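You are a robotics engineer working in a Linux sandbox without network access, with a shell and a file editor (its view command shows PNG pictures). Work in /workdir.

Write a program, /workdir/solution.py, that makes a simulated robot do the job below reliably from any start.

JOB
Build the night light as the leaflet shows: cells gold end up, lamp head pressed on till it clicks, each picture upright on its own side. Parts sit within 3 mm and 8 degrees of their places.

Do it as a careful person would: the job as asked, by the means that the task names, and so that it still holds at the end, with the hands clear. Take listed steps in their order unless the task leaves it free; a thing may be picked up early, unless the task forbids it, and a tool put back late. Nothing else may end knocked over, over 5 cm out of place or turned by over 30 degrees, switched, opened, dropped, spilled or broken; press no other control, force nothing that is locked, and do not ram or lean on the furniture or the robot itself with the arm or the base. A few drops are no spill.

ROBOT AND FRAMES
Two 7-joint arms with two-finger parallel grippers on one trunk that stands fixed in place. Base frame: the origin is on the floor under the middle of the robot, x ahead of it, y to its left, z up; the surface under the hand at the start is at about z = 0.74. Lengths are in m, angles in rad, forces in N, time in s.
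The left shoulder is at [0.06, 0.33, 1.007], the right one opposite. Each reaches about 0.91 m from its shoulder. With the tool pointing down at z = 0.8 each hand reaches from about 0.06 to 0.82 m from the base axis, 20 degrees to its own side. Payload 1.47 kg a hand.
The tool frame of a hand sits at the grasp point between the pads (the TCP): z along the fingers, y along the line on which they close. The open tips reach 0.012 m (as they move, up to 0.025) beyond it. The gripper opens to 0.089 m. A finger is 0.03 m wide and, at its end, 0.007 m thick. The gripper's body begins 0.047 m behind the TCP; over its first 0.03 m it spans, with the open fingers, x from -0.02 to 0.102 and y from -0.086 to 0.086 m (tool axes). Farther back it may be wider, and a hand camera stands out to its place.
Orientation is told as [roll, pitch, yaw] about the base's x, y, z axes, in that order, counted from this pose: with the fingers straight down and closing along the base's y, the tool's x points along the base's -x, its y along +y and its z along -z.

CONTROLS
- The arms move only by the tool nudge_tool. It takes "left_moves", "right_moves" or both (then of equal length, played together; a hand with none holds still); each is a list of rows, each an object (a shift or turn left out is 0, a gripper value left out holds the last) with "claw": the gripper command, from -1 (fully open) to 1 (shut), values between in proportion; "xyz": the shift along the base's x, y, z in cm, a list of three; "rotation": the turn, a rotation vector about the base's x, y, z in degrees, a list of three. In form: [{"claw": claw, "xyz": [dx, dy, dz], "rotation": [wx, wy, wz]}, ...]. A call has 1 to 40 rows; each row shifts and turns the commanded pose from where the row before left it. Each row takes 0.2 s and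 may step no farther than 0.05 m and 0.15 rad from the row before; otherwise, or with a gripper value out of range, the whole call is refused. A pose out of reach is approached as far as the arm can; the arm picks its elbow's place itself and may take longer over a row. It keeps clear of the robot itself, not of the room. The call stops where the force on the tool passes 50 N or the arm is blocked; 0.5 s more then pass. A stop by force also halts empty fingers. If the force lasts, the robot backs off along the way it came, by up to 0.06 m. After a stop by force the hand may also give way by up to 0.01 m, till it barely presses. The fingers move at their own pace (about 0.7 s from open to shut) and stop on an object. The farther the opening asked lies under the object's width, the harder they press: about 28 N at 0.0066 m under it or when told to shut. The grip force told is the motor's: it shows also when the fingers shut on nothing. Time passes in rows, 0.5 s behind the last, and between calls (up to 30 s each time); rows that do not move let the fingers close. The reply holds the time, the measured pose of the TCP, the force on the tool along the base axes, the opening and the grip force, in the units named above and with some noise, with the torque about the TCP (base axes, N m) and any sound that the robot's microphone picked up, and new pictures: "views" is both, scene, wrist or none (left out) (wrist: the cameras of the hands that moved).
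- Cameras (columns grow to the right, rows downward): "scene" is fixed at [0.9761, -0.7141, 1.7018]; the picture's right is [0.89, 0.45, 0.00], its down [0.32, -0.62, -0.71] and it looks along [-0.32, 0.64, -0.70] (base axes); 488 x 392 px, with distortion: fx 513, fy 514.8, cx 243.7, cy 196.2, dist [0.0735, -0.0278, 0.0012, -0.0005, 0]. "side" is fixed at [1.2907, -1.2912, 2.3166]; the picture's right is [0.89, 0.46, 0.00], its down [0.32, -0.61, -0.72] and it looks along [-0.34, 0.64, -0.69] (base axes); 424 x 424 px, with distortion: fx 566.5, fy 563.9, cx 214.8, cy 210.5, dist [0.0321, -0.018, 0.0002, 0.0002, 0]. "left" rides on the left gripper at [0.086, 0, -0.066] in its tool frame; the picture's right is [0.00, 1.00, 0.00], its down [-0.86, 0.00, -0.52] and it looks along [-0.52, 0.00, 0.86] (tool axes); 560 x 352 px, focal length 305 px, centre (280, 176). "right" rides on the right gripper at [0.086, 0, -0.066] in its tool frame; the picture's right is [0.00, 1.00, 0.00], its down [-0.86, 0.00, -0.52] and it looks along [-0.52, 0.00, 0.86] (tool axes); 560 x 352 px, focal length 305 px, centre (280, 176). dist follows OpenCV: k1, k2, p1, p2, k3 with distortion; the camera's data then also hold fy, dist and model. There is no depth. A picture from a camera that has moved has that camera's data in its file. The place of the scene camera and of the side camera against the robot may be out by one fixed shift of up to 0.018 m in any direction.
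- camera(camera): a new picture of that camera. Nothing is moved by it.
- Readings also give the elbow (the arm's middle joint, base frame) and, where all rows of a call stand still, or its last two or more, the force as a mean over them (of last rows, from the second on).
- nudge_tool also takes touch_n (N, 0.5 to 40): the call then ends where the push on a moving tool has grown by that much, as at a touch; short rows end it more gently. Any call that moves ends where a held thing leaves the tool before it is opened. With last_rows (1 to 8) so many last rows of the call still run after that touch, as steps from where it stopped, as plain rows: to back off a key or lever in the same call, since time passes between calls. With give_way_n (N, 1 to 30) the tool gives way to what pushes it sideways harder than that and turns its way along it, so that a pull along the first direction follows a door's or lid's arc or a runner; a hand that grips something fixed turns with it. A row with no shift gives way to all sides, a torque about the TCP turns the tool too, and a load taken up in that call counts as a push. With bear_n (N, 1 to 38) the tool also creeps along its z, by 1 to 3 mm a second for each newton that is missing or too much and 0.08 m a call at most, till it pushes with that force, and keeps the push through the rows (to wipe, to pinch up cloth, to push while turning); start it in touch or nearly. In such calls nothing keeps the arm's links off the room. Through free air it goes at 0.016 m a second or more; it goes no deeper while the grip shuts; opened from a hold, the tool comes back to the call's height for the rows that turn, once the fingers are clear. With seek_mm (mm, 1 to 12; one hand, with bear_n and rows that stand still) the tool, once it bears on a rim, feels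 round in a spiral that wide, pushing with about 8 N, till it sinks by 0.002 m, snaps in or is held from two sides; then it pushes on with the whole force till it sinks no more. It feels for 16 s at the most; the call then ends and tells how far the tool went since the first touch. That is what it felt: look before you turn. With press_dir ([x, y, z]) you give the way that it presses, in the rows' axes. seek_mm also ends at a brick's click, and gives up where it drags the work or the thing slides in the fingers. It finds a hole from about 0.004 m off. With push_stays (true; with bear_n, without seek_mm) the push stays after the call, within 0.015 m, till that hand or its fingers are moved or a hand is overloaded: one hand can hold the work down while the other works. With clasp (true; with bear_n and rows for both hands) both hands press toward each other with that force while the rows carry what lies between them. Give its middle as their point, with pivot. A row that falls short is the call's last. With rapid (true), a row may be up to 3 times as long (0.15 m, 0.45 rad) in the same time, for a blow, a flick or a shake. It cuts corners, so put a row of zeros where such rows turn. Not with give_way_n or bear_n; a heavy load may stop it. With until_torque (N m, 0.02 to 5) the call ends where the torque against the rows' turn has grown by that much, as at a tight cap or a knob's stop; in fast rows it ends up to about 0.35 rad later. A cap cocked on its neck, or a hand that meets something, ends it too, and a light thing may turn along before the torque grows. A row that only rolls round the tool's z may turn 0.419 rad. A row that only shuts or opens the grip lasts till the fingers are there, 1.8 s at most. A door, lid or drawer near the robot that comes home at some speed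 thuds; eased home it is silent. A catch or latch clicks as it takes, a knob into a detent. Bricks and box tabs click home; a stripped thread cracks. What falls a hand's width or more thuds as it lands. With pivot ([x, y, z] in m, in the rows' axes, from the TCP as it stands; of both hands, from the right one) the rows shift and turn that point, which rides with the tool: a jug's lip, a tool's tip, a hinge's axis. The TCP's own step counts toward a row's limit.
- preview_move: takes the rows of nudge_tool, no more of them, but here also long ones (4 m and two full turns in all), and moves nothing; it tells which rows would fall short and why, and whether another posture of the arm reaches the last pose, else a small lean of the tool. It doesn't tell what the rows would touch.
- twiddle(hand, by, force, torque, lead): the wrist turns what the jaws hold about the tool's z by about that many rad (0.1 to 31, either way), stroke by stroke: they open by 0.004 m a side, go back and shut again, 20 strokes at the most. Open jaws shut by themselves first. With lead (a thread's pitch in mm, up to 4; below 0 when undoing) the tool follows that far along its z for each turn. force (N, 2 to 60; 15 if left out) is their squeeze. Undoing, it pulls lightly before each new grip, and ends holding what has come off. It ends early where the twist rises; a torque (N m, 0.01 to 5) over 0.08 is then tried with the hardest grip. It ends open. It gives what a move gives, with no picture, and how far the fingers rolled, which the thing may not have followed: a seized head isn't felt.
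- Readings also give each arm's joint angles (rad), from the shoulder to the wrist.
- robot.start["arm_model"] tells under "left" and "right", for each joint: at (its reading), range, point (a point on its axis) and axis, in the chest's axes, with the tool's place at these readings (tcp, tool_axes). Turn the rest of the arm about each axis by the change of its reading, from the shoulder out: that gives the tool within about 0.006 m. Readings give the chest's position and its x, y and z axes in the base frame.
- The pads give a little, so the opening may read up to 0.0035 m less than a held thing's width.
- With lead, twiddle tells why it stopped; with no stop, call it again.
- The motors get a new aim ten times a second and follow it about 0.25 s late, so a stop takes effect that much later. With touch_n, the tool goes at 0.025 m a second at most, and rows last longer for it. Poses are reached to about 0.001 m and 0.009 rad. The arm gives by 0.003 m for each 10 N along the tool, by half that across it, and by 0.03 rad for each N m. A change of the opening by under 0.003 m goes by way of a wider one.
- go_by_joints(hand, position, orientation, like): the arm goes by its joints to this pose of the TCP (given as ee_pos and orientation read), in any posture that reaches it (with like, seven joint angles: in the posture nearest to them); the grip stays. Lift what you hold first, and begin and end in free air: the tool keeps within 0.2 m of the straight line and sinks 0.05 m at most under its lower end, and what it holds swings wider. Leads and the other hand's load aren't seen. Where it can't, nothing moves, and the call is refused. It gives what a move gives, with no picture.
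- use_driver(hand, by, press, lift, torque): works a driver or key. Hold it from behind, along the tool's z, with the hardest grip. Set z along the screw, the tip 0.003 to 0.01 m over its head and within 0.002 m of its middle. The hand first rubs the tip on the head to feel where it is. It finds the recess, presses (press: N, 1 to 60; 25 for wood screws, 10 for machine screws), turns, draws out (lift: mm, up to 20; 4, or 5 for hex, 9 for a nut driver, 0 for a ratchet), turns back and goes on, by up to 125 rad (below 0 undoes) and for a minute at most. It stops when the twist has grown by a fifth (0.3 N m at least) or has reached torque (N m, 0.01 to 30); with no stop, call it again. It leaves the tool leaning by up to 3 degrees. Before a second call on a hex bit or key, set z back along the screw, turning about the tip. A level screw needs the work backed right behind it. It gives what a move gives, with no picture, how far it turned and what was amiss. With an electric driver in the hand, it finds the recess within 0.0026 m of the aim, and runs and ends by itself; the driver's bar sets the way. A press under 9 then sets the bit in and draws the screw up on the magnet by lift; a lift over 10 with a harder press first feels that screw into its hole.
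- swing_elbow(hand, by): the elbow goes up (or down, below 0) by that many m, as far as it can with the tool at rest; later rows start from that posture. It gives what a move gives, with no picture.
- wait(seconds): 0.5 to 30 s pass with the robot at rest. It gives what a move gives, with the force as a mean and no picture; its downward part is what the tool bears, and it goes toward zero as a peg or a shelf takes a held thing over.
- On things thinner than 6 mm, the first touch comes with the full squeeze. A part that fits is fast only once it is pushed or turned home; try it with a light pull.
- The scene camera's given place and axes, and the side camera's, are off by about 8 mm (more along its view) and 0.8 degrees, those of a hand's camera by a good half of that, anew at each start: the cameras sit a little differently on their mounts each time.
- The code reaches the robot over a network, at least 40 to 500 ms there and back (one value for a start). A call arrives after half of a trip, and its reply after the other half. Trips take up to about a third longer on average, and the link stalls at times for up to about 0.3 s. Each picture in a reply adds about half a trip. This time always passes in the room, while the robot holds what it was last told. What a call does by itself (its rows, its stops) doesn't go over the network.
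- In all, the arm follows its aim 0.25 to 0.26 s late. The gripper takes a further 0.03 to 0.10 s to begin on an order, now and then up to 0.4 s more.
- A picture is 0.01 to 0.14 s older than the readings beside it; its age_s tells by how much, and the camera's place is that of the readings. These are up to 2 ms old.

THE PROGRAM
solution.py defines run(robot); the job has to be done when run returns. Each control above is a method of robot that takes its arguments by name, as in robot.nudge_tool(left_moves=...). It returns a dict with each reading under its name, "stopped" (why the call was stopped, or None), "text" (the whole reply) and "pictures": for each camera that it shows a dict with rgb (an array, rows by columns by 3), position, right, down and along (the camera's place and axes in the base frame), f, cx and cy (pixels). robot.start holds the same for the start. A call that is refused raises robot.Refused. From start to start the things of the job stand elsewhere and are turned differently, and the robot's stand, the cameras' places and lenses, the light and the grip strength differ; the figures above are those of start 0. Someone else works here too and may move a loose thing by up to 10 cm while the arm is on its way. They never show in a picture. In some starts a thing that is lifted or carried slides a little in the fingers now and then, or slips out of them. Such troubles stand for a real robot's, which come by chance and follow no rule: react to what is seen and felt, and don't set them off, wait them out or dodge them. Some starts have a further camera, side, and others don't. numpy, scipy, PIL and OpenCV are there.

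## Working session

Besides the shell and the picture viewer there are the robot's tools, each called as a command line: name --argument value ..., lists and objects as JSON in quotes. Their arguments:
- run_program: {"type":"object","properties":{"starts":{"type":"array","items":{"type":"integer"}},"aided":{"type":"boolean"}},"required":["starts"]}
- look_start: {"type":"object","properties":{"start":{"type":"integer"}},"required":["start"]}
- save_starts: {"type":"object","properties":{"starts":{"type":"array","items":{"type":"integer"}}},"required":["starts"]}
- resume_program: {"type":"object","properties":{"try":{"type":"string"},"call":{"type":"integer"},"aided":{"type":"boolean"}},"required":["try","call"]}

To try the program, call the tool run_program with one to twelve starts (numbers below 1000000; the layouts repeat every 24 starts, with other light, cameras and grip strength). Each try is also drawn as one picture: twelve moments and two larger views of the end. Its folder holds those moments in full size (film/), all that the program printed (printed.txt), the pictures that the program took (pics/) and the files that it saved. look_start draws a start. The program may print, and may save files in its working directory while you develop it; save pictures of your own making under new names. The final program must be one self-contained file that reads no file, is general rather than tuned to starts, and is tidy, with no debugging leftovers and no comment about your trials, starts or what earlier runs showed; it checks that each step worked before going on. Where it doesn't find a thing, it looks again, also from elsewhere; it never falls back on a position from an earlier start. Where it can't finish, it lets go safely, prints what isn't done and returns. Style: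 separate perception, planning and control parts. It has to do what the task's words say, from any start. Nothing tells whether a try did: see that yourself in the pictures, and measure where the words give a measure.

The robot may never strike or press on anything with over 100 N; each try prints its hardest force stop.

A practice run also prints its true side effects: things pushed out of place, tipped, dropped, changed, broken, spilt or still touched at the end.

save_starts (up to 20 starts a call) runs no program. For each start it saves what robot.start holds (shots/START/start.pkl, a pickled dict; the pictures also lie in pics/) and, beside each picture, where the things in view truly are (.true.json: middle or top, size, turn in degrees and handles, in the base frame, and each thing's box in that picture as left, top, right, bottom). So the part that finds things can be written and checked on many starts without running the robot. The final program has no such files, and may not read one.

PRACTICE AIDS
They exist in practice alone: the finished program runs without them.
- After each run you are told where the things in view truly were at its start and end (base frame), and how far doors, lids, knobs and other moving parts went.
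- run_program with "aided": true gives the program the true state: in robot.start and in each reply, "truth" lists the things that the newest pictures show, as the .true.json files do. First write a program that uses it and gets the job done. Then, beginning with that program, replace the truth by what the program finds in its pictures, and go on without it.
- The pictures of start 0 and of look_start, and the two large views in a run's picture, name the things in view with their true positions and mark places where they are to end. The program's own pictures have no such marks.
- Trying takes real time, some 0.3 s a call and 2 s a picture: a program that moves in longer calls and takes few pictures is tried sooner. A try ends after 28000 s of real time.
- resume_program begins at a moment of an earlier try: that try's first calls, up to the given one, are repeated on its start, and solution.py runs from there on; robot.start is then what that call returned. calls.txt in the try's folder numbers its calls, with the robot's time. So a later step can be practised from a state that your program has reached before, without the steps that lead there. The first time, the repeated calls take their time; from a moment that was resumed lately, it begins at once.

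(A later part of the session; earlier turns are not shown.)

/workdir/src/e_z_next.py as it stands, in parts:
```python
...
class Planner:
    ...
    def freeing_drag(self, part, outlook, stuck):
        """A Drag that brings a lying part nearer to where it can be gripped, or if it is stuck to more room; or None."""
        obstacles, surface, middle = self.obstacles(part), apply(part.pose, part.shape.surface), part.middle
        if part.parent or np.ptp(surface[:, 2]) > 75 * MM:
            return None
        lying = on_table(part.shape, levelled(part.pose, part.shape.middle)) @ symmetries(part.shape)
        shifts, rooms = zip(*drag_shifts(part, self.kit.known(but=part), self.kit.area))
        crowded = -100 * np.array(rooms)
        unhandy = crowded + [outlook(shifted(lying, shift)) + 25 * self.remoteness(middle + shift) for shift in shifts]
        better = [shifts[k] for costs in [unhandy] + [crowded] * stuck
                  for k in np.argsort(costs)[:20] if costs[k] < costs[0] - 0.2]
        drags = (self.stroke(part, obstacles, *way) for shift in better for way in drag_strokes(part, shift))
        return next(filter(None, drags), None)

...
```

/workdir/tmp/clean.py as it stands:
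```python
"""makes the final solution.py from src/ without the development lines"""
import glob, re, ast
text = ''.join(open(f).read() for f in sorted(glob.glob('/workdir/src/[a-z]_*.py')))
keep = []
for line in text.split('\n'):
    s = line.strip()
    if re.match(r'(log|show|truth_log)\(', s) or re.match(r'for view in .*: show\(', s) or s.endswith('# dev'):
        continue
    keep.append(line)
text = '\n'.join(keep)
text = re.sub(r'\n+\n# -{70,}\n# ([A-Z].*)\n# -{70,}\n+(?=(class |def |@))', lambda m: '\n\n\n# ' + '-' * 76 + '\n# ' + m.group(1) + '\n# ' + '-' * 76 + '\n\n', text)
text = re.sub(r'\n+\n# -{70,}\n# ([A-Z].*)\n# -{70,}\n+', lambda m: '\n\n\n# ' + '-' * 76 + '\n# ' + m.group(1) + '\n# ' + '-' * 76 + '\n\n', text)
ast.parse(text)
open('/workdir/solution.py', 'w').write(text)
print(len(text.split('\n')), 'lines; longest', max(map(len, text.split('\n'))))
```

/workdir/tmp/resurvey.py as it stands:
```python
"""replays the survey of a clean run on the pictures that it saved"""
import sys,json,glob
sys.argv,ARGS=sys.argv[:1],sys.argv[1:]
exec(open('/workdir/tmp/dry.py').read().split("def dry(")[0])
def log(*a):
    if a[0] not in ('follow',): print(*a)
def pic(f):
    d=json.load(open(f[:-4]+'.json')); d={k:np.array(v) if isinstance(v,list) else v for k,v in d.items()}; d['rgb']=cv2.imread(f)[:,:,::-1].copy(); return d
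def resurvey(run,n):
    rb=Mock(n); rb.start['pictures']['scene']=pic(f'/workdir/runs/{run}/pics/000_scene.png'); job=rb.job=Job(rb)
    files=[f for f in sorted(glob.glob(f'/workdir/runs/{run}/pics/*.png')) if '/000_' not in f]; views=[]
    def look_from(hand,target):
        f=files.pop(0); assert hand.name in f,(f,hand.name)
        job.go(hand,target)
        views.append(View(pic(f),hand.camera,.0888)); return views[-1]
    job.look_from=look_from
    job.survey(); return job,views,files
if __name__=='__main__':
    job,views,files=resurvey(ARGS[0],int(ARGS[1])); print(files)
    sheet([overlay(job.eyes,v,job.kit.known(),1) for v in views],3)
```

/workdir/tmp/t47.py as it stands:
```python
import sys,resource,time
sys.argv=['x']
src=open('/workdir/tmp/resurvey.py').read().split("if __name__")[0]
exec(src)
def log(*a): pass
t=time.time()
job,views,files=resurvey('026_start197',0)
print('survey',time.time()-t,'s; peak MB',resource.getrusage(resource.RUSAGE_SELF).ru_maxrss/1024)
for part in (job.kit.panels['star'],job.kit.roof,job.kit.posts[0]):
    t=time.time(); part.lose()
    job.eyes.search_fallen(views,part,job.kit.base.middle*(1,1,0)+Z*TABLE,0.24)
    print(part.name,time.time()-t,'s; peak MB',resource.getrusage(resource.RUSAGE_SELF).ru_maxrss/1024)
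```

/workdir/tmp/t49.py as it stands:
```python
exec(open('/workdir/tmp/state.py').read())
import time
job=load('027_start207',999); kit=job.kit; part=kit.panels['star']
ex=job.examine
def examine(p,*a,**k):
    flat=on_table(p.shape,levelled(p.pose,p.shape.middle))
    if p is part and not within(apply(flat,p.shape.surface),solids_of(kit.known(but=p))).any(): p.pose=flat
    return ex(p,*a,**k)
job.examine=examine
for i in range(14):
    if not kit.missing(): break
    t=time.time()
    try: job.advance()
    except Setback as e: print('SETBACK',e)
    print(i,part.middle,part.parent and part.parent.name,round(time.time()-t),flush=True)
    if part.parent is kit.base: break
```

```bash
cd /workdir; sed -i "s/^    t=time.time()$/    t=time.time(); job.robot.width=0; job.robot.short=0/" tmp/t49.py; timeout 570 python3 tmp/t49.py 2>&1 | tail -60
```

```text
027_start207 state at call 239
   cost 20
   == drag star panel left [  0.  30. 105.] [ 0.748 -0.01   0.783] [0.028 0.028 0.   ]
0 [ 0.755 -0.018  0.756] None 9
   cost 10.757194790813433
   == star panel right [180.  45. -90.] 0.084 None [ 0.574 -0.2    0.742] [ 0.866 -0.5    0.   ]
1 [ 0.621 -0.227  0.742] None 7
   cost 2.185655397120597
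   == star panel right [ -0. -65.  90.] 0.084 base [-0.047  0.     0.02 ] [0. 0. 1.]
2 [ 0.637 -0.115  0.815] base 1
```

```bash
cd /workdir; python3 tmp/clean.py; python3 tmp/unused.py; awk 'length>120{print FILENAME": "FNR": "length}' solution.py; cp solution.py tmp/clean_v9.py; timeout 300 python3 tmp/t47.py 2>&1 | tail -4
```

```text
2443 lines; longest 121
long lines 1
solution.py: 1770: 121
survey 13.198015928268433 s; peak MB 369.27734375
star panel 4.644833564758301 s; peak MB 514.1328125
roof 3.0495705604553223 s; peak MB 525.00390625
post 38.650702476501465 s; peak MB 525.00390625
```

```bash
cd /workdir; sed -i 's/"""A Drag that brings a lying part nearer to where it can be gripped, or if it is stuck to more room; or None."""/"""A Drag that takes a lying part towards where it can be gripped, or if it is stuck to more room; or None."""/' src/e_z_next.py; python3 tmp/clean.py; cp solution.py tmp/clean_v9.py; timeout 400 python3 tmp/dry.py 0 19 2>&1 | tail -6; ./build.sh tmp/harness.py tmp/stress4.py
```

```text
2443 lines; longest 120
0 6s 263 84 views8/5 ceL-12:0.2 ceR-0:0.6 laR-0:0.0 poL-0:0.1 poL-0:0.0 poL-0:0.0 poL-0:0.0 clR30e:1.5 stL24:0.6 caL24:1.0 moR12:0.3 toR-0:0.0 roR-0:0.0
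19 6s 253 82 views8/5 ceL-12:0.3 ceL-0:0.5 laR-0:0.1 poR12:0.1 poR-0:0.1 poR12:0.1 poR-0:0.0 clR30e:2.4 stR12e:1.0 caR22e:1.3 moR12:0.2 toR-0:0.0 roR-0:0.0
2573 solution.py
```

run_program --starts '[203,207,210,212,214,215,216,217,218,219,220,221]'

```text
start 203: the program ran to its end; ended at 935 s after 418 calls; force stops 0; side effects: none; picture: runs/028_start203/film.png
truly, at the start (base frame, m): night light base middle [0.593, -0.008, 0.759], turned -90.0 degrees; battery cell middle [0.637, 0.181, 0.77], turned -81.0 degrees; battery cell middle [0.646, 0.122, 0.77], turned -81.0 degrees; grooved post middle [0.691, 0.19, 0.812], turned -81.0 degrees; grooved post middle [0.701, 0.131, 0.812], turned -81.0 degrees; grooved post middle [0.745, 0.199, 0.812], turned -171.0 degrees; grooved post middle [0.755, 0.139, 0.812], turned 9.0 degrees; cat panel middle [0.707, -0.206, 0.8], turned -87.0 degrees; moon panel middle [0.627, -0.21, 0.8], turned -87.0 degrees; cloud panel middle [0.747, -0.204, 0.8], turned -87.0 degrees; star panel middle [0.667, -0.208, 0.8], turned -87.0 degrees; top frame middle [0.526, 0.139, 0.745], turned -95.0 degrees; lantern roof middle [0.49, -0.206, 0.764], turned -104.0 degrees; lamp head middle [0.467, -0.081, 0.771], turned -108.0 degrees; post holder middle [0.695, 0.159, 0.749], turned -81.0 degrees; footboard panel middle [0.713, -0.605, 0.779], turned -90.0 degrees
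truly, at the end (base frame, m): night light base middle [0.592, -0.007, 0.759], turned -90.0 degrees; battery cell middle [0.595, -0.014, 0.784], turned 15.0 degrees; battery cell middle [0.595, 0.002, 0.784], turned -150.0 degrees; grooved post middle [0.548, 0.041, 0.813], turned -90.0 degrees; grooved post middle [0.642, 0.041, 0.813], turned 179.0 degrees; grooved post middle [0.642, -0.054, 0.813], turned 91.0 degrees; grooved post middle [0.548, -0.053, 0.813], turned 0.0 degrees; cat panel middle [0.548, -0.005, 0.814], turned -90.0 degrees; moon panel middle [0.595, -0.054, 0.814], turned 180.0 degrees; cloud panel middle [0.642, -0.005, 0.814], turned -90.0 degrees; star panel middle [0.595, 0.041, 0.814], turned 179.0 degrees; top frame middle [0.594, -0.005, 0.875], turned 180.0 degrees; lantern roof middle [0.595, -0.005, 0.896], turned -90.0 degrees; lamp head middle [0.595, -0.006, 0.802], turned -93.0 degrees
The night light is built.
miss; DROP panel look; dropped; miss; DROP panel look; dropped; DROP roof swing; dropped; miss

start 207: the program ran to its end; ended at 339 s after 144 calls; force stops 0; side effects: nl head on the floor; picture: runs/028_start207/film.png
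truly, at the start (base frame, m): night light base middle [0.635, -0.067, 0.759], turned 95.0 degrees; battery cell middle [0.51, 0.086, 0.77], turned -33.0 degrees; battery cell middle [0.561, 0.054, 0.77], turned -33.0 degrees; grooved post middle [0.54, 0.132, 0.812], turned -33.0 degrees; grooved post middle [0.59, 0.1, 0.812], turned -33.0 degrees; grooved post middle [0.57, 0.179, 0.812], turned -123.0 degrees; grooved post middle [0.62, 0.146, 0.812], turned 57.0 degrees; cat panel middle [0.801, -0.128, 0.8], turned -47.0 degrees; moon panel middle [0.742, -0.183, 0.8], turned -47.0 degrees; cloud panel middle [0.83, -0.101, 0.8], turned -47.0 degrees; star panel middle [0.771, -0.156, 0.8], turned -47.0 degrees; top frame middle [0.438, -0.02, 0.745], turned 47.0 degrees; lantern roof middle [0.728, -0.322, 0.764], turned 64.0 degrees; lamp head middle [0.534, -0.159, 0.771], turned 42.0 degrees; post holder middle [0.565, 0.115, 0.749], turned -33.0 degrees
truly, at the end (base frame, m): night light base middle [0.635, -0.067, 0.759], turned 95.0 degrees; battery cell middle [0.634, -0.077, 0.784], turned -55.0 degrees; battery cell middle [0.632, -0.06, 0.784], turned -145.0 degrees; grooved post middle [0.54, 0.132, 0.812], turned -33.0 degrees; grooved post middle [0.59, 0.1, 0.812], turned -33.0 degrees; grooved post middle [0.57, 0.179, 0.812], turned -123.0 degrees; grooved post middle [0.62, 0.146, 0.812], turned 57.0 degrees; cat panel middle [0.801, -0.128, 0.8], turned -47.0 degrees; moon panel middle [0.742, -0.183, 0.8], turned -47.0 degrees; cloud panel middle [0.83, -0.101, 0.8], turned -47.0 degrees; star panel middle [0.771, -0.156, 0.8], turned -47.0 degrees; top frame middle [0.438, -0.02, 0.745], turned 47.0 degrees; lantern roof middle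 [0.728, -0.322, 0.764], turned 64.0 degrees; lamp head middle [0.423, -0.701, 0.023], turned 18.0 degrees
Stopped: no grasp reaches both the lamp and its place
Not fitted: lamp, post, post, post, post, star panel, cloud panel, moon panel, cat panel, top frame, roof
miss; DROP lamp swing; dropped; no grasp reaches both the lamp and its place

start 210: the program ran to its end; ended at 788 s after 365 calls; force stops 0; side effects: none; picture: runs/028_start210/film.png
truly, at the start (base frame, m): night light base middle [0.593, 0.012, 0.759], turned -51.0 degrees; battery cell middle [0.484, 0.178, 0.77], turned -42.0 degrees; battery cell middle [0.529, 0.138, 0.77], turned -42.0 degrees; grooved post middle [0.521, 0.219, 0.812], turned -42.0 degrees; grooved post middle [0.566, 0.179, 0.812], turned -42.0 degrees; grooved post middle [0.558, 0.26, 0.812], turned -132.0 degrees; grooved post middle [0.602, 0.22, 0.812], turned 48.0 degrees; cat panel middle [0.765, -0.063, 0.8], turned -58.0 degrees; moon panel middle [0.697, -0.105, 0.8], turned -58.0 degrees; cloud panel middle [0.799, -0.042, 0.8], turned -58.0 degrees; star panel middle [0.731, -0.084, 0.8], turned -58.0 degrees; top frame middle [0.423, 0.079, 0.745], turned -49.0 degrees; lantern roof middle [0.687, -0.252, 0.764], turned -41.0 degrees; lamp head middle [0.53, -0.11, 0.771], turned 6.0 degrees; post holder middle [0.544, 0.198, 0.749], turned -42.0 degrees; panel holder middle [0.748, -0.075, 0.755], turned -58.0 degrees
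truly, at the end (base frame, m): night light base middle [0.592, 0.013, 0.759], turned -50.0 degrees; battery cell middle [0.589, 0.022, 0.784], turned 179.0 degrees; battery cell middle [0.599, 0.009, 0.784], turned 84.0 degrees; grooved post middle [0.599, 0.082, 0.813], turned -140.0 degrees; grooved post middle [0.528, 0.022, 0.813], turned -50.0 degrees; grooved post middle [0.66, 0.009, 0.813], turned 130.0 degrees; grooved post middle [0.588, -0.051, 0.813], turned 39.0 degrees; cat panel middle [0.558, -0.014, 0.814], turned -50.0 degrees; moon panel middle [0.625, -0.021, 0.814], turned 40.0 degrees; cloud panel middle [0.629, 0.046, 0.814], turned -50.0 degrees; star panel middle [0.564, 0.053, 0.814], turned -140.0 degrees; top frame middle [0.594, 0.015, 0.875], turned -50.0 degrees; lantern roof middle [0.594, 0.016, 0.896], turned -50.0 degrees; lamp head middle [0.594, 0.016, 0.802], turned 14.0 degrees
The night light is built.
DROP cell rise; dropped; miss; miss; DROP panel swing; dropped

start 212: the simulator could not run this start; take another

start 214: the simulator could not run this start; take another

start 215: the program ran to its end; ended at 775 s after 433 calls; force stops 0; side effects: none; picture: runs/028_start215/film.png
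truly, at the start (base frame, m): night light base middle [0.637, -0.015, 0.759], turned -94.0 degrees; battery cell middle [0.675, 0.235, 0.77], turned -102.0 degrees; battery cell middle [0.663, 0.177, 0.77], turned -102.0 degrees; grooved post middle [0.729, 0.224, 0.812], turned -102.0 degrees; grooved post middle [0.716, 0.165, 0.812], turned -102.0 degrees; grooved post middle [0.783, 0.213, 0.812], turned 168.0 degrees; grooved post middle [0.77, 0.154, 0.812], turned -12.0 degrees; cat panel middle [0.725, -0.177, 0.8], turned -101.0 degrees; moon panel middle [0.647, -0.162, 0.8], turned -101.0 degrees; cloud panel middle [0.765, -0.185, 0.8], turned -101.0 degrees; star panel middle [0.686, -0.169, 0.8], turned -101.0 degrees; top frame middle [0.542, 0.177, 0.745], turned -92.0 degrees; lantern roof middle [0.521, -0.195, 0.764], turned 128.0 degrees; lamp head middle [0.501, -0.055, 0.771], turned -117.0 degrees; post holder middle [0.722, 0.194, 0.749], turned -102.0 degrees
truly, at the end (base frame, m): night light base middle [0.636, -0.016, 0.759], turned -94.0 degrees; battery cell middle [0.64, -0.006, 0.784], turned 142.0 degrees; battery cell middle [0.638, -0.024, 0.784], turned 88.0 degrees; grooved post middle [0.595, 0.036, 0.813], turned -94.0 degrees; grooved post middle [0.689, 0.029, 0.813], turned 176.0 degrees; grooved post middle [0.682, -0.065, 0.813], turned 84.0 degrees; grooved post middle [0.588, -0.058, 0.813], turned -3.0 degrees; cat panel middle [0.591, -0.011, 0.814], turned -94.0 degrees; moon panel middle [0.635, -0.061, 0.814], turned 176.0 degrees; cloud panel middle [0.685, -0.019, 0.814], turned -94.0 degrees; star panel middle [0.642, 0.032, 0.814], turned 176.0 degrees; top frame middle [0.638, -0.016, 0.875], turned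 -94.0 degrees; lantern roof middle [0.639, -0.016, 0.896], turned 176.0 degrees; lamp head middle [0.639, -0.015, 0.802], turned -110.0 degrees
The night light is built.
miss; miss; miss; miss; miss; DROP panel look; dropped; miss; DROP frame swing; dropped

start 216: the program ran to its end; ended at 1235 s after 472 calls; force stops 0; side effects: none; picture: runs/028_start216/film.png
truly, at the start (base frame, m): night light base middle [0.587, 0.015, 0.759], turned -21.0 degrees; battery cell middle [0.443, 0.188, 0.77], turned -42.0 degrees; battery cell middle [0.488, 0.148, 0.77], turned -42.0 degrees; grooved post middle [0.479, 0.229, 0.812], turned -42.0 degrees; grooved post middle [0.524, 0.189, 0.812], turned -42.0 degrees; grooved post middle [0.516, 0.27, 0.812], turned -132.0 degrees; grooved post middle [0.561, 0.231, 0.812], turned 48.0 degrees; cat panel middle [0.766, -0.031, 0.8], turned -50.0 degrees; moon panel middle [0.704, -0.082, 0.8], turned -50.0 degrees; cloud panel middle [0.796, -0.005, 0.8], turned -50.0 degrees; star panel middle [0.735, -0.056, 0.8], turned -50.0 degrees; top frame middle [0.363, 0.071, 0.745], turned -65.0 degrees; lantern roof middle [0.633, -0.222, 0.764], turned -111.0 degrees; lamp head middle [0.499, -0.129, 0.771], turned 116.0 degrees; post holder middle [0.502, 0.208, 0.749], turned -42.0 degrees; panel holder middle [0.75, -0.045, 0.755], turned -50.0 degrees
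truly, at the end (base frame, m): night light base middle [0.586, 0.015, 0.759], turned -21.0 degrees; battery cell middle [0.578, 0.02, 0.784], turned 81.0 degrees; battery cell middle [0.594, 0.015, 0.784], turned 102.0 degrees; grooved post middle [0.559, 0.079, 0.813], turned -110.0 degrees; grooved post middle [0.525, -0.009, 0.813], turned -21.0 degrees; grooved post middle [0.647, 0.045, 0.813], turned 159.0 degrees; grooved post middle [0.613, -0.043, 0.813], turned 69.0 degrees; cat panel middle [0.569, -0.026, 0.814], turned -21.0 degrees; moon panel middle [0.631, 0.001, 0.814], turned 69.0 degrees; cloud panel middle [0.603, 0.062, 0.814], turned -22.0 degrees; star panel middle [0.543, 0.035, 0.814], turned -111.0 degrees; top frame middle [0.587, 0.017, 0.875], turned -21.0 degrees; lantern roof middle [0.587, 0.019, 0.896], turned -111.0 degrees; lamp head middle [0.586, 0.018, 0.802], turned 87.0 degrees
The night light is built.
miss; DROP lamp swing; dropped; the lamp keeps moving; DROP post rise; dropped; DROP panel look; dropped; miss; miss

start 217: the program ran to its end; ended at 1122 s after 415 calls; force stops 0; side effects: none; picture: runs/028_start217/film.png
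truly, at the start (base frame, m): night light base middle [0.518, 0.052, 0.759], turned -42.0 degrees; battery cell middle [0.422, 0.204, 0.77], turned -38.0 degrees; battery cell middle [0.47, 0.167, 0.77], turned -38.0 degrees; grooved post middle [0.456, 0.247, 0.812], turned -38.0 degrees; grooved post middle [0.504, 0.21, 0.812], turned -38.0 degrees; grooved post middle [0.49, 0.291, 0.812], turned -128.0 degrees; grooved post middle [0.537, 0.254, 0.812], turned 52.0 degrees; cat panel middle [0.69, -0.023, 0.8], turned -24.0 degrees; moon panel middle [0.657, -0.096, 0.8], turned -24.0 degrees; cloud panel middle [0.706, 0.013, 0.8], turned -24.0 degrees; star panel middle [0.673, -0.059, 0.8], turned -24.0 degrees; top frame middle [0.314, 0.127, 0.745], turned -41.0 degrees; lantern roof middle [0.603, -0.202, 0.764], turned -101.0 degrees; lamp head middle [0.385, -0.029, 0.771], turned -163.0 degrees; post holder middle [0.48, 0.228, 0.749], turned -38.0 degrees; panel holder middle [0.682, -0.042, 0.755], turned -24.0 degrees
truly, at the end (base frame, m): night light base middle [0.517, 0.053, 0.759], turned -42.0 degrees; battery cell middle [0.512, 0.062, 0.784], turned -162.0 degrees; battery cell middle [0.525, 0.05, 0.784], turned 33.0 degrees; grooved post middle [0.514, 0.123, 0.813], turned -132.0 degrees; grooved post middle [0.452, 0.053, 0.813], turned -41.0 degrees; grooved post middle [0.585, 0.06, 0.813], turned 138.0 degrees; grooved post middle [0.522, -0.01, 0.813], turned 49.0 degrees; cat panel middle [0.487, 0.022, 0.814], turned -42.0 degrees; moon panel middle [0.553, 0.026, 0.814], turned 48.0 degrees; cloud panel middle [0.549, 0.092, 0.814], turned -42.0 degrees; star panel middle [0.483, 0.088, 0.814], turned 48.0 degrees; top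 frame middle [0.519, 0.055, 0.875], turned -42.0 degrees; lantern roof middle [0.52, 0.057, 0.896], turned -42.0 degrees; lamp head middle [0.518, 0.056, 0.802], turned -143.0 degrees; post holder middle [0.48, 0.228, 0.749], turned -38.0 degrees
The night light is built.
miss; DROP post swing; dropped; miss; DROP frame look; dropped

start 218: the program ran to its end; ended at 985 s after 421 calls; force stops 0; side effects: none; picture: runs/028_start218/film.png
truly, at the start (base frame, m): night light base middle [0.549, 0.004, 0.759], turned -50.0 degrees; battery cell middle [0.42, 0.184, 0.77], turned -40.0 degrees; battery cell middle [0.466, 0.146, 0.77], turned -40.0 degrees; grooved post middle [0.455, 0.226, 0.812], turned -40.0 degrees; grooved post middle [0.501, 0.188, 0.812], turned -40.0 degrees; grooved post middle [0.49, 0.269, 0.812], turned -130.0 degrees; grooved post middle [0.536, 0.23, 0.812], turned 50.0 degrees; cat panel middle [0.734, -0.026, 0.8], turned -37.0 degrees; moon panel middle [0.686, -0.09, 0.8], turned -37.0 degrees; cloud panel middle [0.758, 0.006, 0.8], turned -37.0 degrees; star panel middle [0.71, -0.058, 0.8], turned -37.0 degrees; top frame middle [0.362, 0.091, 0.745], turned -47.0 degrees; lantern roof middle [0.644, -0.213, 0.764], turned 62.0 degrees; lamp head middle [0.405, -0.036, 0.771], turned -78.0 degrees; post holder middle [0.478, 0.206, 0.749], turned -40.0 degrees
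truly, at the end (base frame, m): night light base middle [0.549, 0.004, 0.759], turned -50.0 degrees; battery cell middle [0.546, 0.013, 0.784], turned 40.0 degrees; battery cell middle [0.557, 0.0, 0.784], turned -124.0 degrees; grooved post middle [0.557, 0.073, 0.813], turned -140.0 degrees; grooved post middle [0.485, 0.012, 0.813], turned -50.0 degrees; grooved post middle [0.618, 0.001, 0.813], turned 129.0 degrees; grooved post middle [0.545, -0.06, 0.813], turned 41.0 degrees; cat panel middle [0.515, -0.024, 0.814], turned -50.0 degrees; moon panel middle [0.582, -0.029, 0.814], turned 40.0 degrees; cloud panel middle [0.587, 0.037, 0.814], turned -50.0 degrees; star panel middle [0.521, 0.043, 0.814], turned 40.0 degrees; top frame middle [0.55, 0.006, 0.875], turned -140.0 degrees; lantern roof middle [0.552, 0.007, 0.896], turned 40.0 degrees; lamp head middle [0.551, 0.006, 0.802], turned -71.0 degrees; post holder middle [0.478, 0.206, 0.749], turned -40.0 degrees
The night light is built.
DROP cell swing; dropped; miss; miss; the top frame slipped out of the fingers; the right arm fell short: stopped (right hand): the held thing left the tool; the commanded pose is now the measured one

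start 219: the program ran to its end; ended at 1281 s after 494 calls; force stops 0; side effects: none; picture: runs/028_start219/film.png
truly, at the start (base frame, m): night light base middle [0.591, 0.03, 0.759], turned -51.0 degrees; battery cell middle [0.437, 0.138, 0.77], turned -35.0 degrees; battery cell middle [0.486, 0.104, 0.77], turned -35.0 degrees; grooved post middle [0.469, 0.183, 0.812], turned -35.0 degrees; grooved post middle [0.518, 0.148, 0.812], turned -35.0 degrees; grooved post middle [0.501, 0.228, 0.812], turned -125.0 degrees; grooved post middle [0.55, 0.193, 0.812], turned 55.0 degrees; cat panel middle [0.758, -0.023, 0.8], turned -53.0 degrees; moon panel middle [0.694, -0.071, 0.8], turned -53.0 degrees; cloud panel middle [0.79, 0.001, 0.8], turned -53.0 degrees; star panel middle [0.726, -0.047, 0.8], turned -53.0 degrees; top frame middle [0.344, 0.058, 0.745], turned -30.0 degrees; lantern roof middle [0.758, -0.207, 0.764], turned -54.0 degrees; lamp head middle [0.491, -0.11, 0.771], turned 37.0 degrees; post holder middle [0.494, 0.165, 0.749], turned -35.0 degrees; night light leaflet middle [0.818, 0.209, 0.873], turned -48.0 degrees
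truly, at the end (base frame, m): night light base middle [0.592, 0.028, 0.759], turned -50.0 degrees; battery cell middle [0.588, 0.037, 0.784], turned -39.0 degrees; battery cell middle [0.599, 0.024, 0.784], turned 25.0 degrees; grooved post middle [0.527, 0.036, 0.813], turned -50.0 degrees; grooved post middle [0.588, -0.035, 0.813], turned 40.0 degrees; grooved post middle [0.599, 0.097, 0.813], turned -139.0 degrees; grooved post middle [0.66, 0.026, 0.813], turned 130.0 degrees; cat panel middle [0.557, 0.0, 0.814], turned 130.0 degrees; moon panel middle [0.625, -0.005, 0.814], turned 41.0 degrees; cloud panel middle [0.63, 0.061, 0.814], turned -50.0 degrees; star panel middle [0.563, 0.066, 0.814], turned 40.0 degrees; top frame middle [0.594, 0.03, 0.875], turned -50.0 degrees; lantern roof middle [0.594, 0.031, 0.896], turned -50.0 degrees; lamp head middle [0.593, 0.031, 0.802], turned 49.0 degrees
The night light is built.
DROP cell swing; dropped; DROP panel swing; dropped; DROP panel look; dropped; miss

start 220: the program did not end by itself; ended at 102 s after 44 calls; force stops 0; side effects: nl cell0 is still touched; picture: runs/028_start220/film.png
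truly, at the start (base frame, m): night light base middle [0.518, 0.052, 0.759], turned -60.0 degrees; battery cell middle [0.396, 0.188, 0.77], turned -46.0 degrees; battery cell middle [0.437, 0.145, 0.77], turned -46.0 degrees; grooved post middle [0.435, 0.226, 0.812], turned -46.0 degrees; grooved post middle [0.477, 0.183, 0.812], turned -46.0 degrees; grooved post middle [0.475, 0.264, 0.812], turned -136.0 degrees; grooved post middle [0.517, 0.221, 0.812], turned 44.0 degrees; cat panel middle [0.697, -0.011, 0.8], turned -32.0 degrees; moon panel middle [0.654, -0.079, 0.8], turned -32.0 degrees; cloud panel middle [0.718, 0.023, 0.8], turned -32.0 degrees; star panel middle [0.676, -0.045, 0.8], turned -32.0 degrees; top frame middle [0.317, 0.078, 0.745], turned -38.0 degrees; lantern roof middle [0.571, -0.209, 0.764], turned -141.0 degrees; lamp head middle [0.454, -0.074, 0.771], turned -43.0 degrees; post holder middle [0.456, 0.203, 0.749], turned -46.0 degrees; panel holder middle [0.686, -0.029, 0.755], turned -32.0 degrees
truly, at the end (base frame, m): night light base middle [0.518, 0.052, 0.759], turned -60.0 degrees; battery cell middle [0.516, 0.061, 0.875], turned 45.0 degrees; battery cell middle [0.437, 0.145, 0.77], turned -46.0 degrees; grooved post middle [0.435, 0.226, 0.812], turned -46.0 degrees; grooved post middle [0.477, 0.183, 0.812], turned -46.0 degrees; grooved post middle [0.475, 0.264, 0.812], turned -136.0 degrees; grooved post middle [0.517, 0.221, 0.812], turned 44.0 degrees; cat panel middle [0.697, -0.011, 0.8], turned -32.0 degrees; moon panel middle [0.654, -0.079, 0.8], turned -32.0 degrees; cloud panel middle [0.718, 0.023, 0.8], turned -32.0 degrees; star panel middle [0.676, -0.045, 0.8], turned -32.0 degrees;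 top frame middle [0.317, 0.078, 0.745], turned -38.0 degrees; lantern roof middle [0.571, -0.209, 0.764], turned -141.0 degrees; lamp head middle [0.454, -0.074, 0.771], turned -43.0 degrees; post holder middle [0.456, 0.203, 0.749], turned -46.0 degrees; panel holder middle [0.686, -0.029, 0.755], turned -32.0 degrees

start 221: the simulator could not run this start; take another
```

```bash
cd /workdir; python3 tmp/clean.py; ls -d runs/028*; for s in 220 212 214 221; do echo "== $s"; ls -la --time-style=full-iso runs/028_start$s 2>/dev/null; cat runs/028_start$s/printed.txt 2>/dev/null; tail -3 runs/028_start$s/calls.txt 2>/dev/null; tail -12 runs/028_start$s/log.txt 2>/dev/null; done; uptime
```

```text
2443 lines; longest 120
runs/028_start203
runs/028_start207
runs/028_start210
runs/028_start212
runs/028_start214
runs/028_start215
runs/028_start216
runs/028_start217
runs/028_start218
runs/028_start219
runs/028_start220
runs/028_start221
== 220
total 14264
drwxr-xr-x   4 agent agent     4096 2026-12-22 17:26:44.291213818 +0000 .
drwxr-xr-x 160 agent agent     4096 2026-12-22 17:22:28.282515236 +0000 ..
-rw-r--r--   1 agent agent      948 1970-01-01 00:00:00.000000000 +0000 calls.txt
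drwxr-xr-x   2 agent agent     4096 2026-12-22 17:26:44.182503744 +0000 film
-rw-r--r--   1 agent agent  1263871 1970-01-01 00:00:00.000000000 +0000 film.png
-rw-r--r--   1 agent agent     5998 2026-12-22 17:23:37.774512116 +0000 jobs.seq
-rw-r--r--   1 agent agent     6851 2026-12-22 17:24:14.454510468 +0000 log.txt
-rw-r--r--   1 agent agent    60556 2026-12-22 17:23:58.901521498 +0000 o001_pick.jpg
-rw-r--r--   1 agent agent    58607 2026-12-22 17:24:11.354839081 +0000 o002_held.jpg
drwxr-xr-x   2 agent agent     4096 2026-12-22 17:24:11.101584635 +0000 pics
-rw-r--r--   1 agent agent        0 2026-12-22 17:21:40.551966007 +0000 printed.txt
-rw-r--r--   1 agent agent 11857608 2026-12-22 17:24:14.454510468 +0000 replies.pkl
-rw-r--r--   1 agent agent   128945 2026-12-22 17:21:39.976260541 +0000 solution.py
-rw-r--r--   1 agent agent  1190296 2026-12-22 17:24:11.270510611 +0000 states.seq
42 98.0 s nudge_tool
43 99.7 s nudge_tool
44 102.3 s go_by_joints
      #37 l 1r [0. 0. 0.]  {'views': 'wrist'} -> [395.1 186.3 838.2] F [ 0.  -0.1 -0.1] g 0.0257  t 90.2 
follow post holder [ 0.0174  0.2098 -0.    ] 0.003063 0.95 340
   shown 1 pick
      #38 l 8r [  0.   -0.  -39.8]  {'touch_n': 4} -> [394.  184.9 797.2] F [ 0.3  0.1 -0.6] g 0.0257  t 92.8 
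      #39 l 1r [0.2 1.2 1.2]   -> [394.2 186.  798.8] F [-0.1  0.3 -0.7] g 0.0257  t 93.8 
      #40 l 1r [0 0 0] (1)  -> [394.1 185.7 798.9] F [ 0.  -0.3  0.2] g 0.0143  t 95.1 
gripped 0.0143 [ 7.95  0.32 52.5 ] [ 7.9   0.   52.03]
      #41 l 5r [-0.  0. 24.]   -> [395.6 187.4 823.5] F [ 0.2  0.4 -0.2] g 0.0143  t 97 
      #42 l 1r [0. 0. 0.]  {'views': 'wrist'} -> [395.5 187.5 823.3] F [ 0.2 -0.1 -0.2] g 0.0143  t 98 
in hand [ 0.0652 -0.0292  0.2225] [ 0.082   0.0033 -0.0001] (0.9332 56)
   shown 2 held
      #43 l 3r [ 0.  0. 80.]   -> [392.  186.3 905.4] F [-0.3  0.5 -0.8] g 0.0143  t 99.7 
== 212
total 45720
drwxr-xr-x   4 agent agent     4096 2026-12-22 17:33:41.362485009 +0000 .
drwxr-xr-x 160 agent agent     4096 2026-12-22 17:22:28.282515236 +0000 ..
drwxr-xr-x   2 agent agent    12288 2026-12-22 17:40:32.614466540 +0000 .link
-rw-r--r--   1 agent agent    24857 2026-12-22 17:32:25.766488404 +0000 jobs.seq
-rw-r--r--   1 agent agent    22233 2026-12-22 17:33:52.902484491 +0000 log.txt
-rw-r--r--   1 agent agent    65301 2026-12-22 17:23:59.613417547 +0000 o001_pick.jpg
-rw-r--r--   1 agent agent    63259 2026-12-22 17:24:10.702510637 +0000 o002_held.jpg
-rw-r--r--   1 agent agent    75415 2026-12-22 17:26:41.943807699 +0000 o003_lost.jpg
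-rw-r--r--   1 agent agent    71950 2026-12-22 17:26:42.002982460 +0000 o004_lost.jpg
-rw-r--r--   1 agent agent    87745 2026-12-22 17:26:42.074418293 +0000 o005_lost.jpg
-rw-r--r--   1 agent agent    77148 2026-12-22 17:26:42.126319933 +0000 o006_lost.jpg
-rw-r--r--   1 agent agent    74928 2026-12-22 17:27:10.254887160 +0000 o007_examined.jpg
-rw-r--r--   1 agent agent    67425 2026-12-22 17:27:10.313017442 +0000 o008_examined.jpg
-rw-r--r--   1 agent agent    89651 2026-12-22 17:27:10.389138445 +0000 o009_examined.jpg
-rw-r--r--   1 agent agent    61538 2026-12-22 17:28:06.846269655 +0000 o010_pick.jpg
-rw-r--r--   1 agent agent    58760 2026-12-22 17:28:21.130721197 +0000 o011_held.jpg
-rw-r--r--   1 agent agent    76192 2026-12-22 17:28:40.450498523 +0000 o012_held.jpg
-rw-r--r--   1 agent agent    68824 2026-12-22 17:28:52.120423691 +0000 o013_held.jpg
-rw-r--r--   1 agent agent    76643 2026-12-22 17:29:00.463639231 +0000 o014_after.jpg
-rw-r--r--   1 agent agent    77873 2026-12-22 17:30:19.998472895 +0000 o015_examined.jpg
-rw-r--r--   1 agent agent    68956 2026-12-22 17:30:20.042072444 +0000 o016_examined.jpg
-rw-r--r--   1 agent agent    87439 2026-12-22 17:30:20.107994966 +0000 o017_examined.jpg
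-rw-r--r--   1 agent agent    58847 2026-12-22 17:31:15.857356181 +0000 o018_pick.jpg
-rw-r--r--   1 agent agent    53540 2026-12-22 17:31:37.427778092 +0000 o019_held.jpg
-rw-r--r--   1 agent agent    53201 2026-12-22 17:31:52.022489919 +0000 o020_held.jpg
-rw-r--r--   1 agent agent    62223 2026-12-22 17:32:25.703384191 +0000 o021_examined.jpg
-rw-r--r--   1 agent agent    65028 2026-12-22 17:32:25.730908042 +0000 o022_examined.jpg
-rw-r--r--   1 agent agent    63685 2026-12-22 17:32:25.766488404 +0000 o023_examined.jpg
-rw-r--r--   1 agent agent    51135 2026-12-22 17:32:38.898487814 +0000 o024_pick.jpg
-rw-r--r--   1 agent agent    48912 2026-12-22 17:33:06.590650189 +0000 o025_held.jpg
-rw-r--r--   1 agent agent    68185 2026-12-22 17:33:28.409460514 +0000 o026_held.jpg
-rw-r--r--   1 agent agent    62621 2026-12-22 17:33:41.367988919 +0000 o027_held.jpg
drwxr-xr-x   2 agent agent     4096 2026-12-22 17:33:52.862484493 +0000 pics
-rw-r--r--   1 agent agent        0 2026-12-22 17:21:39.316973694 +0000 printed.txt
-rw-r--r--   1 agent agent 28633310 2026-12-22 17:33:52.902484491 +0000 replies.pkl
-rw-r--r--   1 agent agent   128945 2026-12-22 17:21:38.712008988 +0000 solution.py
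-rw-r--r--   1 agent agent 16068377 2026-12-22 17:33:41.338485010 +0000 states.seq
  aim [ 0.  0. 22.] [ 0.6   0.29 22.28] [-0.1197 -0.0121  0.0458]
      #136 l 19r [  0.    0.  -28.3]  {'touch_n': 6} -> [508.   88.4 793.5] F [-0.2  0.7  1.3] g 0.014 stopped in row 19 (left hand): the force on the tool changed by as muc t 401.5 
  down [0.4997 0.3709 0.3826] 1.3
      #137 l 1r [0. 0. 0.]  {'views': 'wrist'} -> [508.   88.3 793.5] F [-0.1 -0.   0.9] g 0.014  t 402.6 
in hand [ 0.0426 -0.0512  0.0984] [-0.0205  0.0046 -0.0081] (0.8608 33)
   shown 27 held
  seen [0.7615 0.3401 0.4486]
      #138 l 1r [0 0 0] (0.4607)  -> [507.7  88.5 793.5] F [-0.1  0.   0. ] g 0.0241  t 404.3 
      #139 l 6r [ 0.2  0.  40. ]   -> [507.8  87.4 834.5] F [ 0.4 -0.4  0.2] g 0.0241  t 406.5 
      #140 l 0r [0 0 0]  go_by_joints e[-0.  -0.1 -0.4] q[ 0.46  0.14  0.03  2.07 -0.    0.94 -1.87] -> [490.   98.5 900.7] F [-0.3  1.   0.5] g 0.0241  t 409.2 
      #141 l 1r [0 0 0] (-1)  -> [490.2  98.4 900.9] F [ 0.  -0.   0.1] g 0.0891  t 410.9 
      #142 l 1r [0. 0. 0.]  {'views': 'wrist'} -> [490.2  98.4 900.9] F [-0.1 -0.1 -0. ] g 0.0891  t 412.1 
== 214
total 37552
drwxr-xr-x   4 agent agent     4096 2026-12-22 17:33:16.934486106 +0000 .
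drwxr-xr-x 160 agent agent     4096 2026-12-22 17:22:28.282515236 +0000 ..
drwxr-xr-x   2 agent agent    12288 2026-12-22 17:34:00.538484148 +0000 .link
-rw-r--r--   1 agent agent    21055 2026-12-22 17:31:39.398822195 +0000 jobs.seq
-rw-r--r--   1 agent agent    19245 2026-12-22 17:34:07.886483818 +0000 log.txt
-rw-r--r--   1 agent agent    58660 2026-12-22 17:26:32.779824029 +0000 o001_pick.jpg
-rw-r--r--   1 agent agent    56812 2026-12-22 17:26:48.485115772 +0000 o002_held.jpg
-rw-r--r--   1 agent agent    72072 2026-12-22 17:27:28.747107947 +0000 o003_lost.jpg
-rw-r--r--   1 agent agent    67313 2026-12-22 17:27:28.986501732 +0000 o004_lost.jpg
-rw-r--r--   1 agent agent    75793 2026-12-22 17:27:29.470501710 +0000 o005_lost.jpg
-rw-r--r--   1 agent agent    69053 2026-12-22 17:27:29.727320218 +0000 o006_lost.jpg
-rw-r--r--   1 agent agent    60364 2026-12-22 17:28:04.342500144 +0000 o007_examined.jpg
-rw-r--r--   1 agent agent    60280 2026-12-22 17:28:04.370195573 +0000 o008_examined.jpg
-rw-r--r--   1 agent agent    59401 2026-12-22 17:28:04.396267242 +0000 o009_examined.jpg
-rw-r--r--   1 agent agent    57846 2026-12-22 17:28:52.221353787 +0000 o010_pick.jpg
-rw-r--r--   1 agent agent    55600 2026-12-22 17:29:07.302673597 +0000 o011_held.jpg
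-rw-r--r--   1 agent agent    62159 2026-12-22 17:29:18.991072405 +0000 o012_held.jpg
-rw-r--r--   1 agent agent    56060 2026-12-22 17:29:33.590496136 +0000 o013_held.jpg
-rw-r--r--   1 agent agent    63954 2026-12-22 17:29:42.088530910 +0000 o014_after.jpg
-rw-r--r--   1 agent agent    62639 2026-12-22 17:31:39.328296559 +0000 o015_examined.jpg
-rw-r--r--   1 agent agent    59960 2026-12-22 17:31:39.366813134 +0000 o016_examined.jpg
-rw-r--r--   1 agent agent    61604 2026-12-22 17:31:39.398822195 +0000 o017_examined.jpg
-rw-r--r--   1 agent agent    65774 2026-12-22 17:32:22.363554745 +0000 o018_pick.jpg
-rw-r--r--   1 agent agent    58787 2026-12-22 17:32:40.881501560 +0000 o019_held.jpg
-rw-r--r--   1 agent agent    55520 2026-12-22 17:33:16.938559426 +0000 o020_held.jpg
drwxr-xr-x   2 agent agent     4096 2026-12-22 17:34:00.054484170 +0000 pics
-rw-r--r--   1 agent agent        0 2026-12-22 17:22:18.844165866 +0000 printed.txt
-rw-r--r--   1 agent agent 25050361 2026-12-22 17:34:07.486483836 +0000 replies.pkl
-rw-r--r--   1 agent agent   128945 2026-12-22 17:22:18.292402123 +0000 solution.py
-rw-r--r--   1 agent agent 11902333 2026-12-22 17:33:16.874486109 +0000 states.seq
      #116 l 1r [ 2.3 -0.5  1.8]   -> [ 500.3 -153.9  796.2] F [ 0.  -0.1 -0.5] g 0.014  t 361 
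      #117 l 21r [  0.   0. -31.]  {'touch_n': 2} -> [ 500.5 -155.2  770.5] F [-0.3 -0.9  0.3] g 0.014 stopped in row 20 (left hand): the force on the tool changed by as muc t 366.1 
      #118 l 1r [0 0 0] (0.573)  -> [ 500.5 -155.1  770.5] F [-0.  -0.1  0.1] g 0.019  t 367.8 
      #119 l 6r [ 0. -0. 40.]   -> [ 499.4 -152.4  811.9] F [-0.3  0.1  0.1] g 0.019  t 370.1 
      #120 l 1r [ 0.  0. 20.]   -> [ 500.4 -152.9  831.9] F [ 0.8  0.3 -0.3] g 0.019  t 371.6 
      #121 l 0r [0 0 0]  go_by_joints e[-0.  -0.   0.3] q[-0.4  -0.62 -0.01  2.24 -0.01  1.52 -0.41] -> [ 328.8  450.2 1090.1] F [-0.6  0.1  0.2] g 0.019  t 375.9 
      #122 r 0r [0 0 0]  go_by_joints e[ 0.2  0.2 -0.2] q[ 0.35  0.19  0.    2.1  -0.    0.85  1.87] -> [ 520.5 -159.8  870.4] F [0.1 0.4 0. ] g 0.0885  t 379.7 
      #123 r 1r [0. 0. 0.]  {'views': 'wrist'} -> [ 520.3 -160.3  870.6] F [ 0.2 -0.1  0.1] g 0.0885  t 381.5 
      #124 r 0r [0 0 0]  go_by_joints e[-0.1  0.2 -0.4] q[ 0.36  0.26  0.03  2.01 -0.01  0.87  0.01] -> [ 534.6 -135.7  870. ] F [ 0.4 -0.4  0.5] g 0.0885  t 385.2 
      #125 r 1r [0. 0. 0.]  {'views': 'wrist'} -> [ 534.6 -135.8  870.1] F [ 0.2 -0.2 -0.1] g 0.0885  t 386.5 
      #126 r 0r [0 0 0]  go_by_joints e[-0.1  0.4 -0.2] q[ 0.4   0.18  0.03  2.11 -0.01  0.85 -1.86] -> [ 507.7 -129.1  870.4] F [ 0.2 -0.1  0.5] g 0.0885  t 390.2 
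      #127 r 1r [0. 0. 0.]  {'views': 'wrist'} -> [ 507.7 -129.1  870.4] F [0.3 0.3 0.1] g 0.0885  t 392.1 
== 221
total 58384
drwxr-xr-x   4 agent agent     4096 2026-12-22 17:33:48.091316241 +0000 .
drwxr-xr-x 160 agent agent     4096 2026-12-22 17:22:28.282515236 +0000 ..
drwxr-xr-x   2 agent agent    12288 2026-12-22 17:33:47.142484749 +0000 .link
-rw-r--r--   1 agent agent    17066 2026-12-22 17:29:19.434496772 +0000 jobs.seq
-rw-r--r--   1 agent agent    29430 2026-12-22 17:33:50.226484611 +0000 log.txt
-rw-r--r--   1 agent agent    58720 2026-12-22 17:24:00.070511114 +0000 o001_pick.jpg
-rw-r--r--   1 agent agent    54352 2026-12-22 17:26:16.481036910 +0000 o002_held.jpg
-rw-r--r--   1 agent agent    61091 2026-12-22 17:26:36.815783857 +0000 o003_held.jpg
-rw-r--r--   1 agent agent    61615 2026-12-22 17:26:49.073739850 +0000 o004_held.jpg
-rw-r--r--   1 agent agent    57919 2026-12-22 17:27:11.274502527 +0000 o005_held.jpg
-rw-r--r--   1 agent agent    63649 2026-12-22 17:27:18.881974460 +0000 o006_after.jpg
-rw-r--r--   1 agent agent    58569 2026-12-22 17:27:33.293969916 +0000 o007_pick.jpg
-rw-r--r--   1 agent agent    55372 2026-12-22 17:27:45.417614173 +0000 o008_held.jpg
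-rw-r--r--   1 agent agent    58222 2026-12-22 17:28:02.905858197 +0000 o009_held.jpg
-rw-r--r--   1 agent agent    57786 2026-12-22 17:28:15.678738154 +0000 o010_held.jpg
-rw-r--r--   1 agent agent    52706 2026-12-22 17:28:32.400417993 +0000 o011_held.jpg
-rw-r--r--   1 agent agent    61055 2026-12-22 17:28:39.839878744 +0000 o012_after.jpg
-rw-r--r--   1 agent agent    44468 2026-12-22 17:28:52.051917079 +0000 o013_pick.jpg
-rw-r--r--   1 agent agent    37802 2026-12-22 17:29:08.602937884 +0000 o014_held.jpg
-rw-r--r--   1 agent agent    63157 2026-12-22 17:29:45.434495604 +0000 o015_lost.jpg
-rw-r--r--   1 agent agent    59958 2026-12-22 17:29:45.510495601 +0000 o016_lost.jpg
-rw-r--r--   1 agent agent    64491 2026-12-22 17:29:45.630495596 +0000 o017_lost.jpg
-rw-r--r--   1 agent agent    65907 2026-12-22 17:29:45.748464804 +0000 o018_lost.jpg
-rw-r--r--   1 agent agent    61182 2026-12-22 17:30:17.907072715 +0000 o019_lost.jpg
-rw-r--r--   1 agent agent    68638 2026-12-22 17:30:17.950976530 +0000 o020_lost.jpg
-rw-r--r--   1 agent agent    62970 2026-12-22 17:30:17.992061956 +0000 o021_lost.jpg
-rw-r--r--   1 agent agent    64787 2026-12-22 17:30:18.037821802 +0000 o022_lost.jpg
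-rw-r--r--   1 agent agent    50978 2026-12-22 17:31:26.399967579 +0000 o023_lost.jpg
-rw-r--r--   1 agent agent    44509 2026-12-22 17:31:26.439336711 +0000 o024_lost.jpg
-rw-r--r--   1 agent agent    55791 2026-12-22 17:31:26.487413243 +0000 o025_lost.jpg
-rw-r--r--   1 agent agent    51326 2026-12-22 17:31:26.530491064 +0000 o026_lost.jpg
-rw-r--r--   1 agent agent    52808 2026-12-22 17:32:03.489740515 +0000 o027_lost.jpg
-rw-r--r--   1 agent agent    59305 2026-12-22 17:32:03.518046320 +0000 o028_lost.jpg
-rw-r--r--   1 agent agent    55544 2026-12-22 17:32:03.546877176 +0000 o029_lost.jpg
-rw-r--r--   1 agent agent    56496 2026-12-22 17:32:03.574384423 +0000 o030_lost.jpg
-rw-r--r--   1 agent agent    70825 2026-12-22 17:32:40.997791127 +0000 o031_lost.jpg
-rw-r--r--   1 agent agent    71205 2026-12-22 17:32:41.086348026 +0000 o032_lost.jpg
-rw-r--r--   1 agent agent    71741 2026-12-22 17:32:41.166624729 +0000 o033_lost.jpg
-rw-r--r--   1 agent agent    70474 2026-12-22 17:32:41.277338107 +0000 o034_lost.jpg
-rw-r--r--   1 agent agent    73351 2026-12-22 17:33:47.370553556 +0000 o035_lost.jpg
-rw-r--r--   1 agent agent    74908 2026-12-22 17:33:47.670095552 +0000 o036_lost.jpg
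-rw-r--r--   1 agent agent    73393 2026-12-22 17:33:47.818484719 +0000 o037_lost.jpg
-rw-r--r--   1 agent agent    65708 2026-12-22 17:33:48.093076541 +0000 o038_lost.jpg
drwxr-xr-x   2 agent agent     4096 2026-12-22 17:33:47.138484750 +0000 pics
-rw-r--r--   1 agent agent        0 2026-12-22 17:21:39.422359316 +0000 printed.txt
-rw-r--r--   1 agent agent 34577846 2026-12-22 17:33:47.162484749 +0000 replies.pkl
-rw-r--r--   1 agent agent   128945 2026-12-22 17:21:38.815887738 +0000 solution.py
-rw-r--r--   1 agent agent 22611823 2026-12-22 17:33:47.830484719 +0000 states.seq
      #150 l 1r [0. 0. 0.]  {'views': 'wrist'} -> [545.9 200.7 964.3] F [-0.2 -0.2  0.1] g 0.0889  t 400.7 
      #151 l 0r [0 0 0]  go_by_joints e[-0.2  0.6 -0. ] q[ 0.03 -0.25  0.01  2.31  0.    1.08  1.69] -> [452.2 313.6 963.9] F [0.1 0.7 0.5] g 0.0889  t 404.1 
      #152 l 1r [0. 0. 0.]  {'views': 'wrist'} -> [452.3 312.9 963.7] F [-0.6  0.1 -0.2] g 0.0889  t 405.3 
      #153 l 0r [0 0 0]  go_by_joints e[-0.2 -0.  -0.1] q[ 0.26 -0.74  0.    2.7   0.01  0.64 -0.01] -> [ 426.7  231.8 1028.1] F [-1.1  0.  -0.2] g 0.0889  t 408.7 
      #154 l 1r [0. 0. 0.]  {'views': 'wrist'} -> [ 427.   232.1 1028.2] F [0.1 0.2 0.1] g 0.0889  t 409.9 
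   shown 35 lost
   shown 36 lost
   shown 37 lost
   shown 38 lost
follow base [-0.0232 -0.0002 -0.    ] 0.02181 0.8949 6104
follow post holder [ 0.0209 -0.029  -0.    ] -0.008451 0.9124 5955
follow panel holder [-0.0059 -0.0013  0.    ] 0.002048 0.9125 2243
 18:02:35 up  5:51,  0 users,  load average: 0.17, 0.48, 2.98
```

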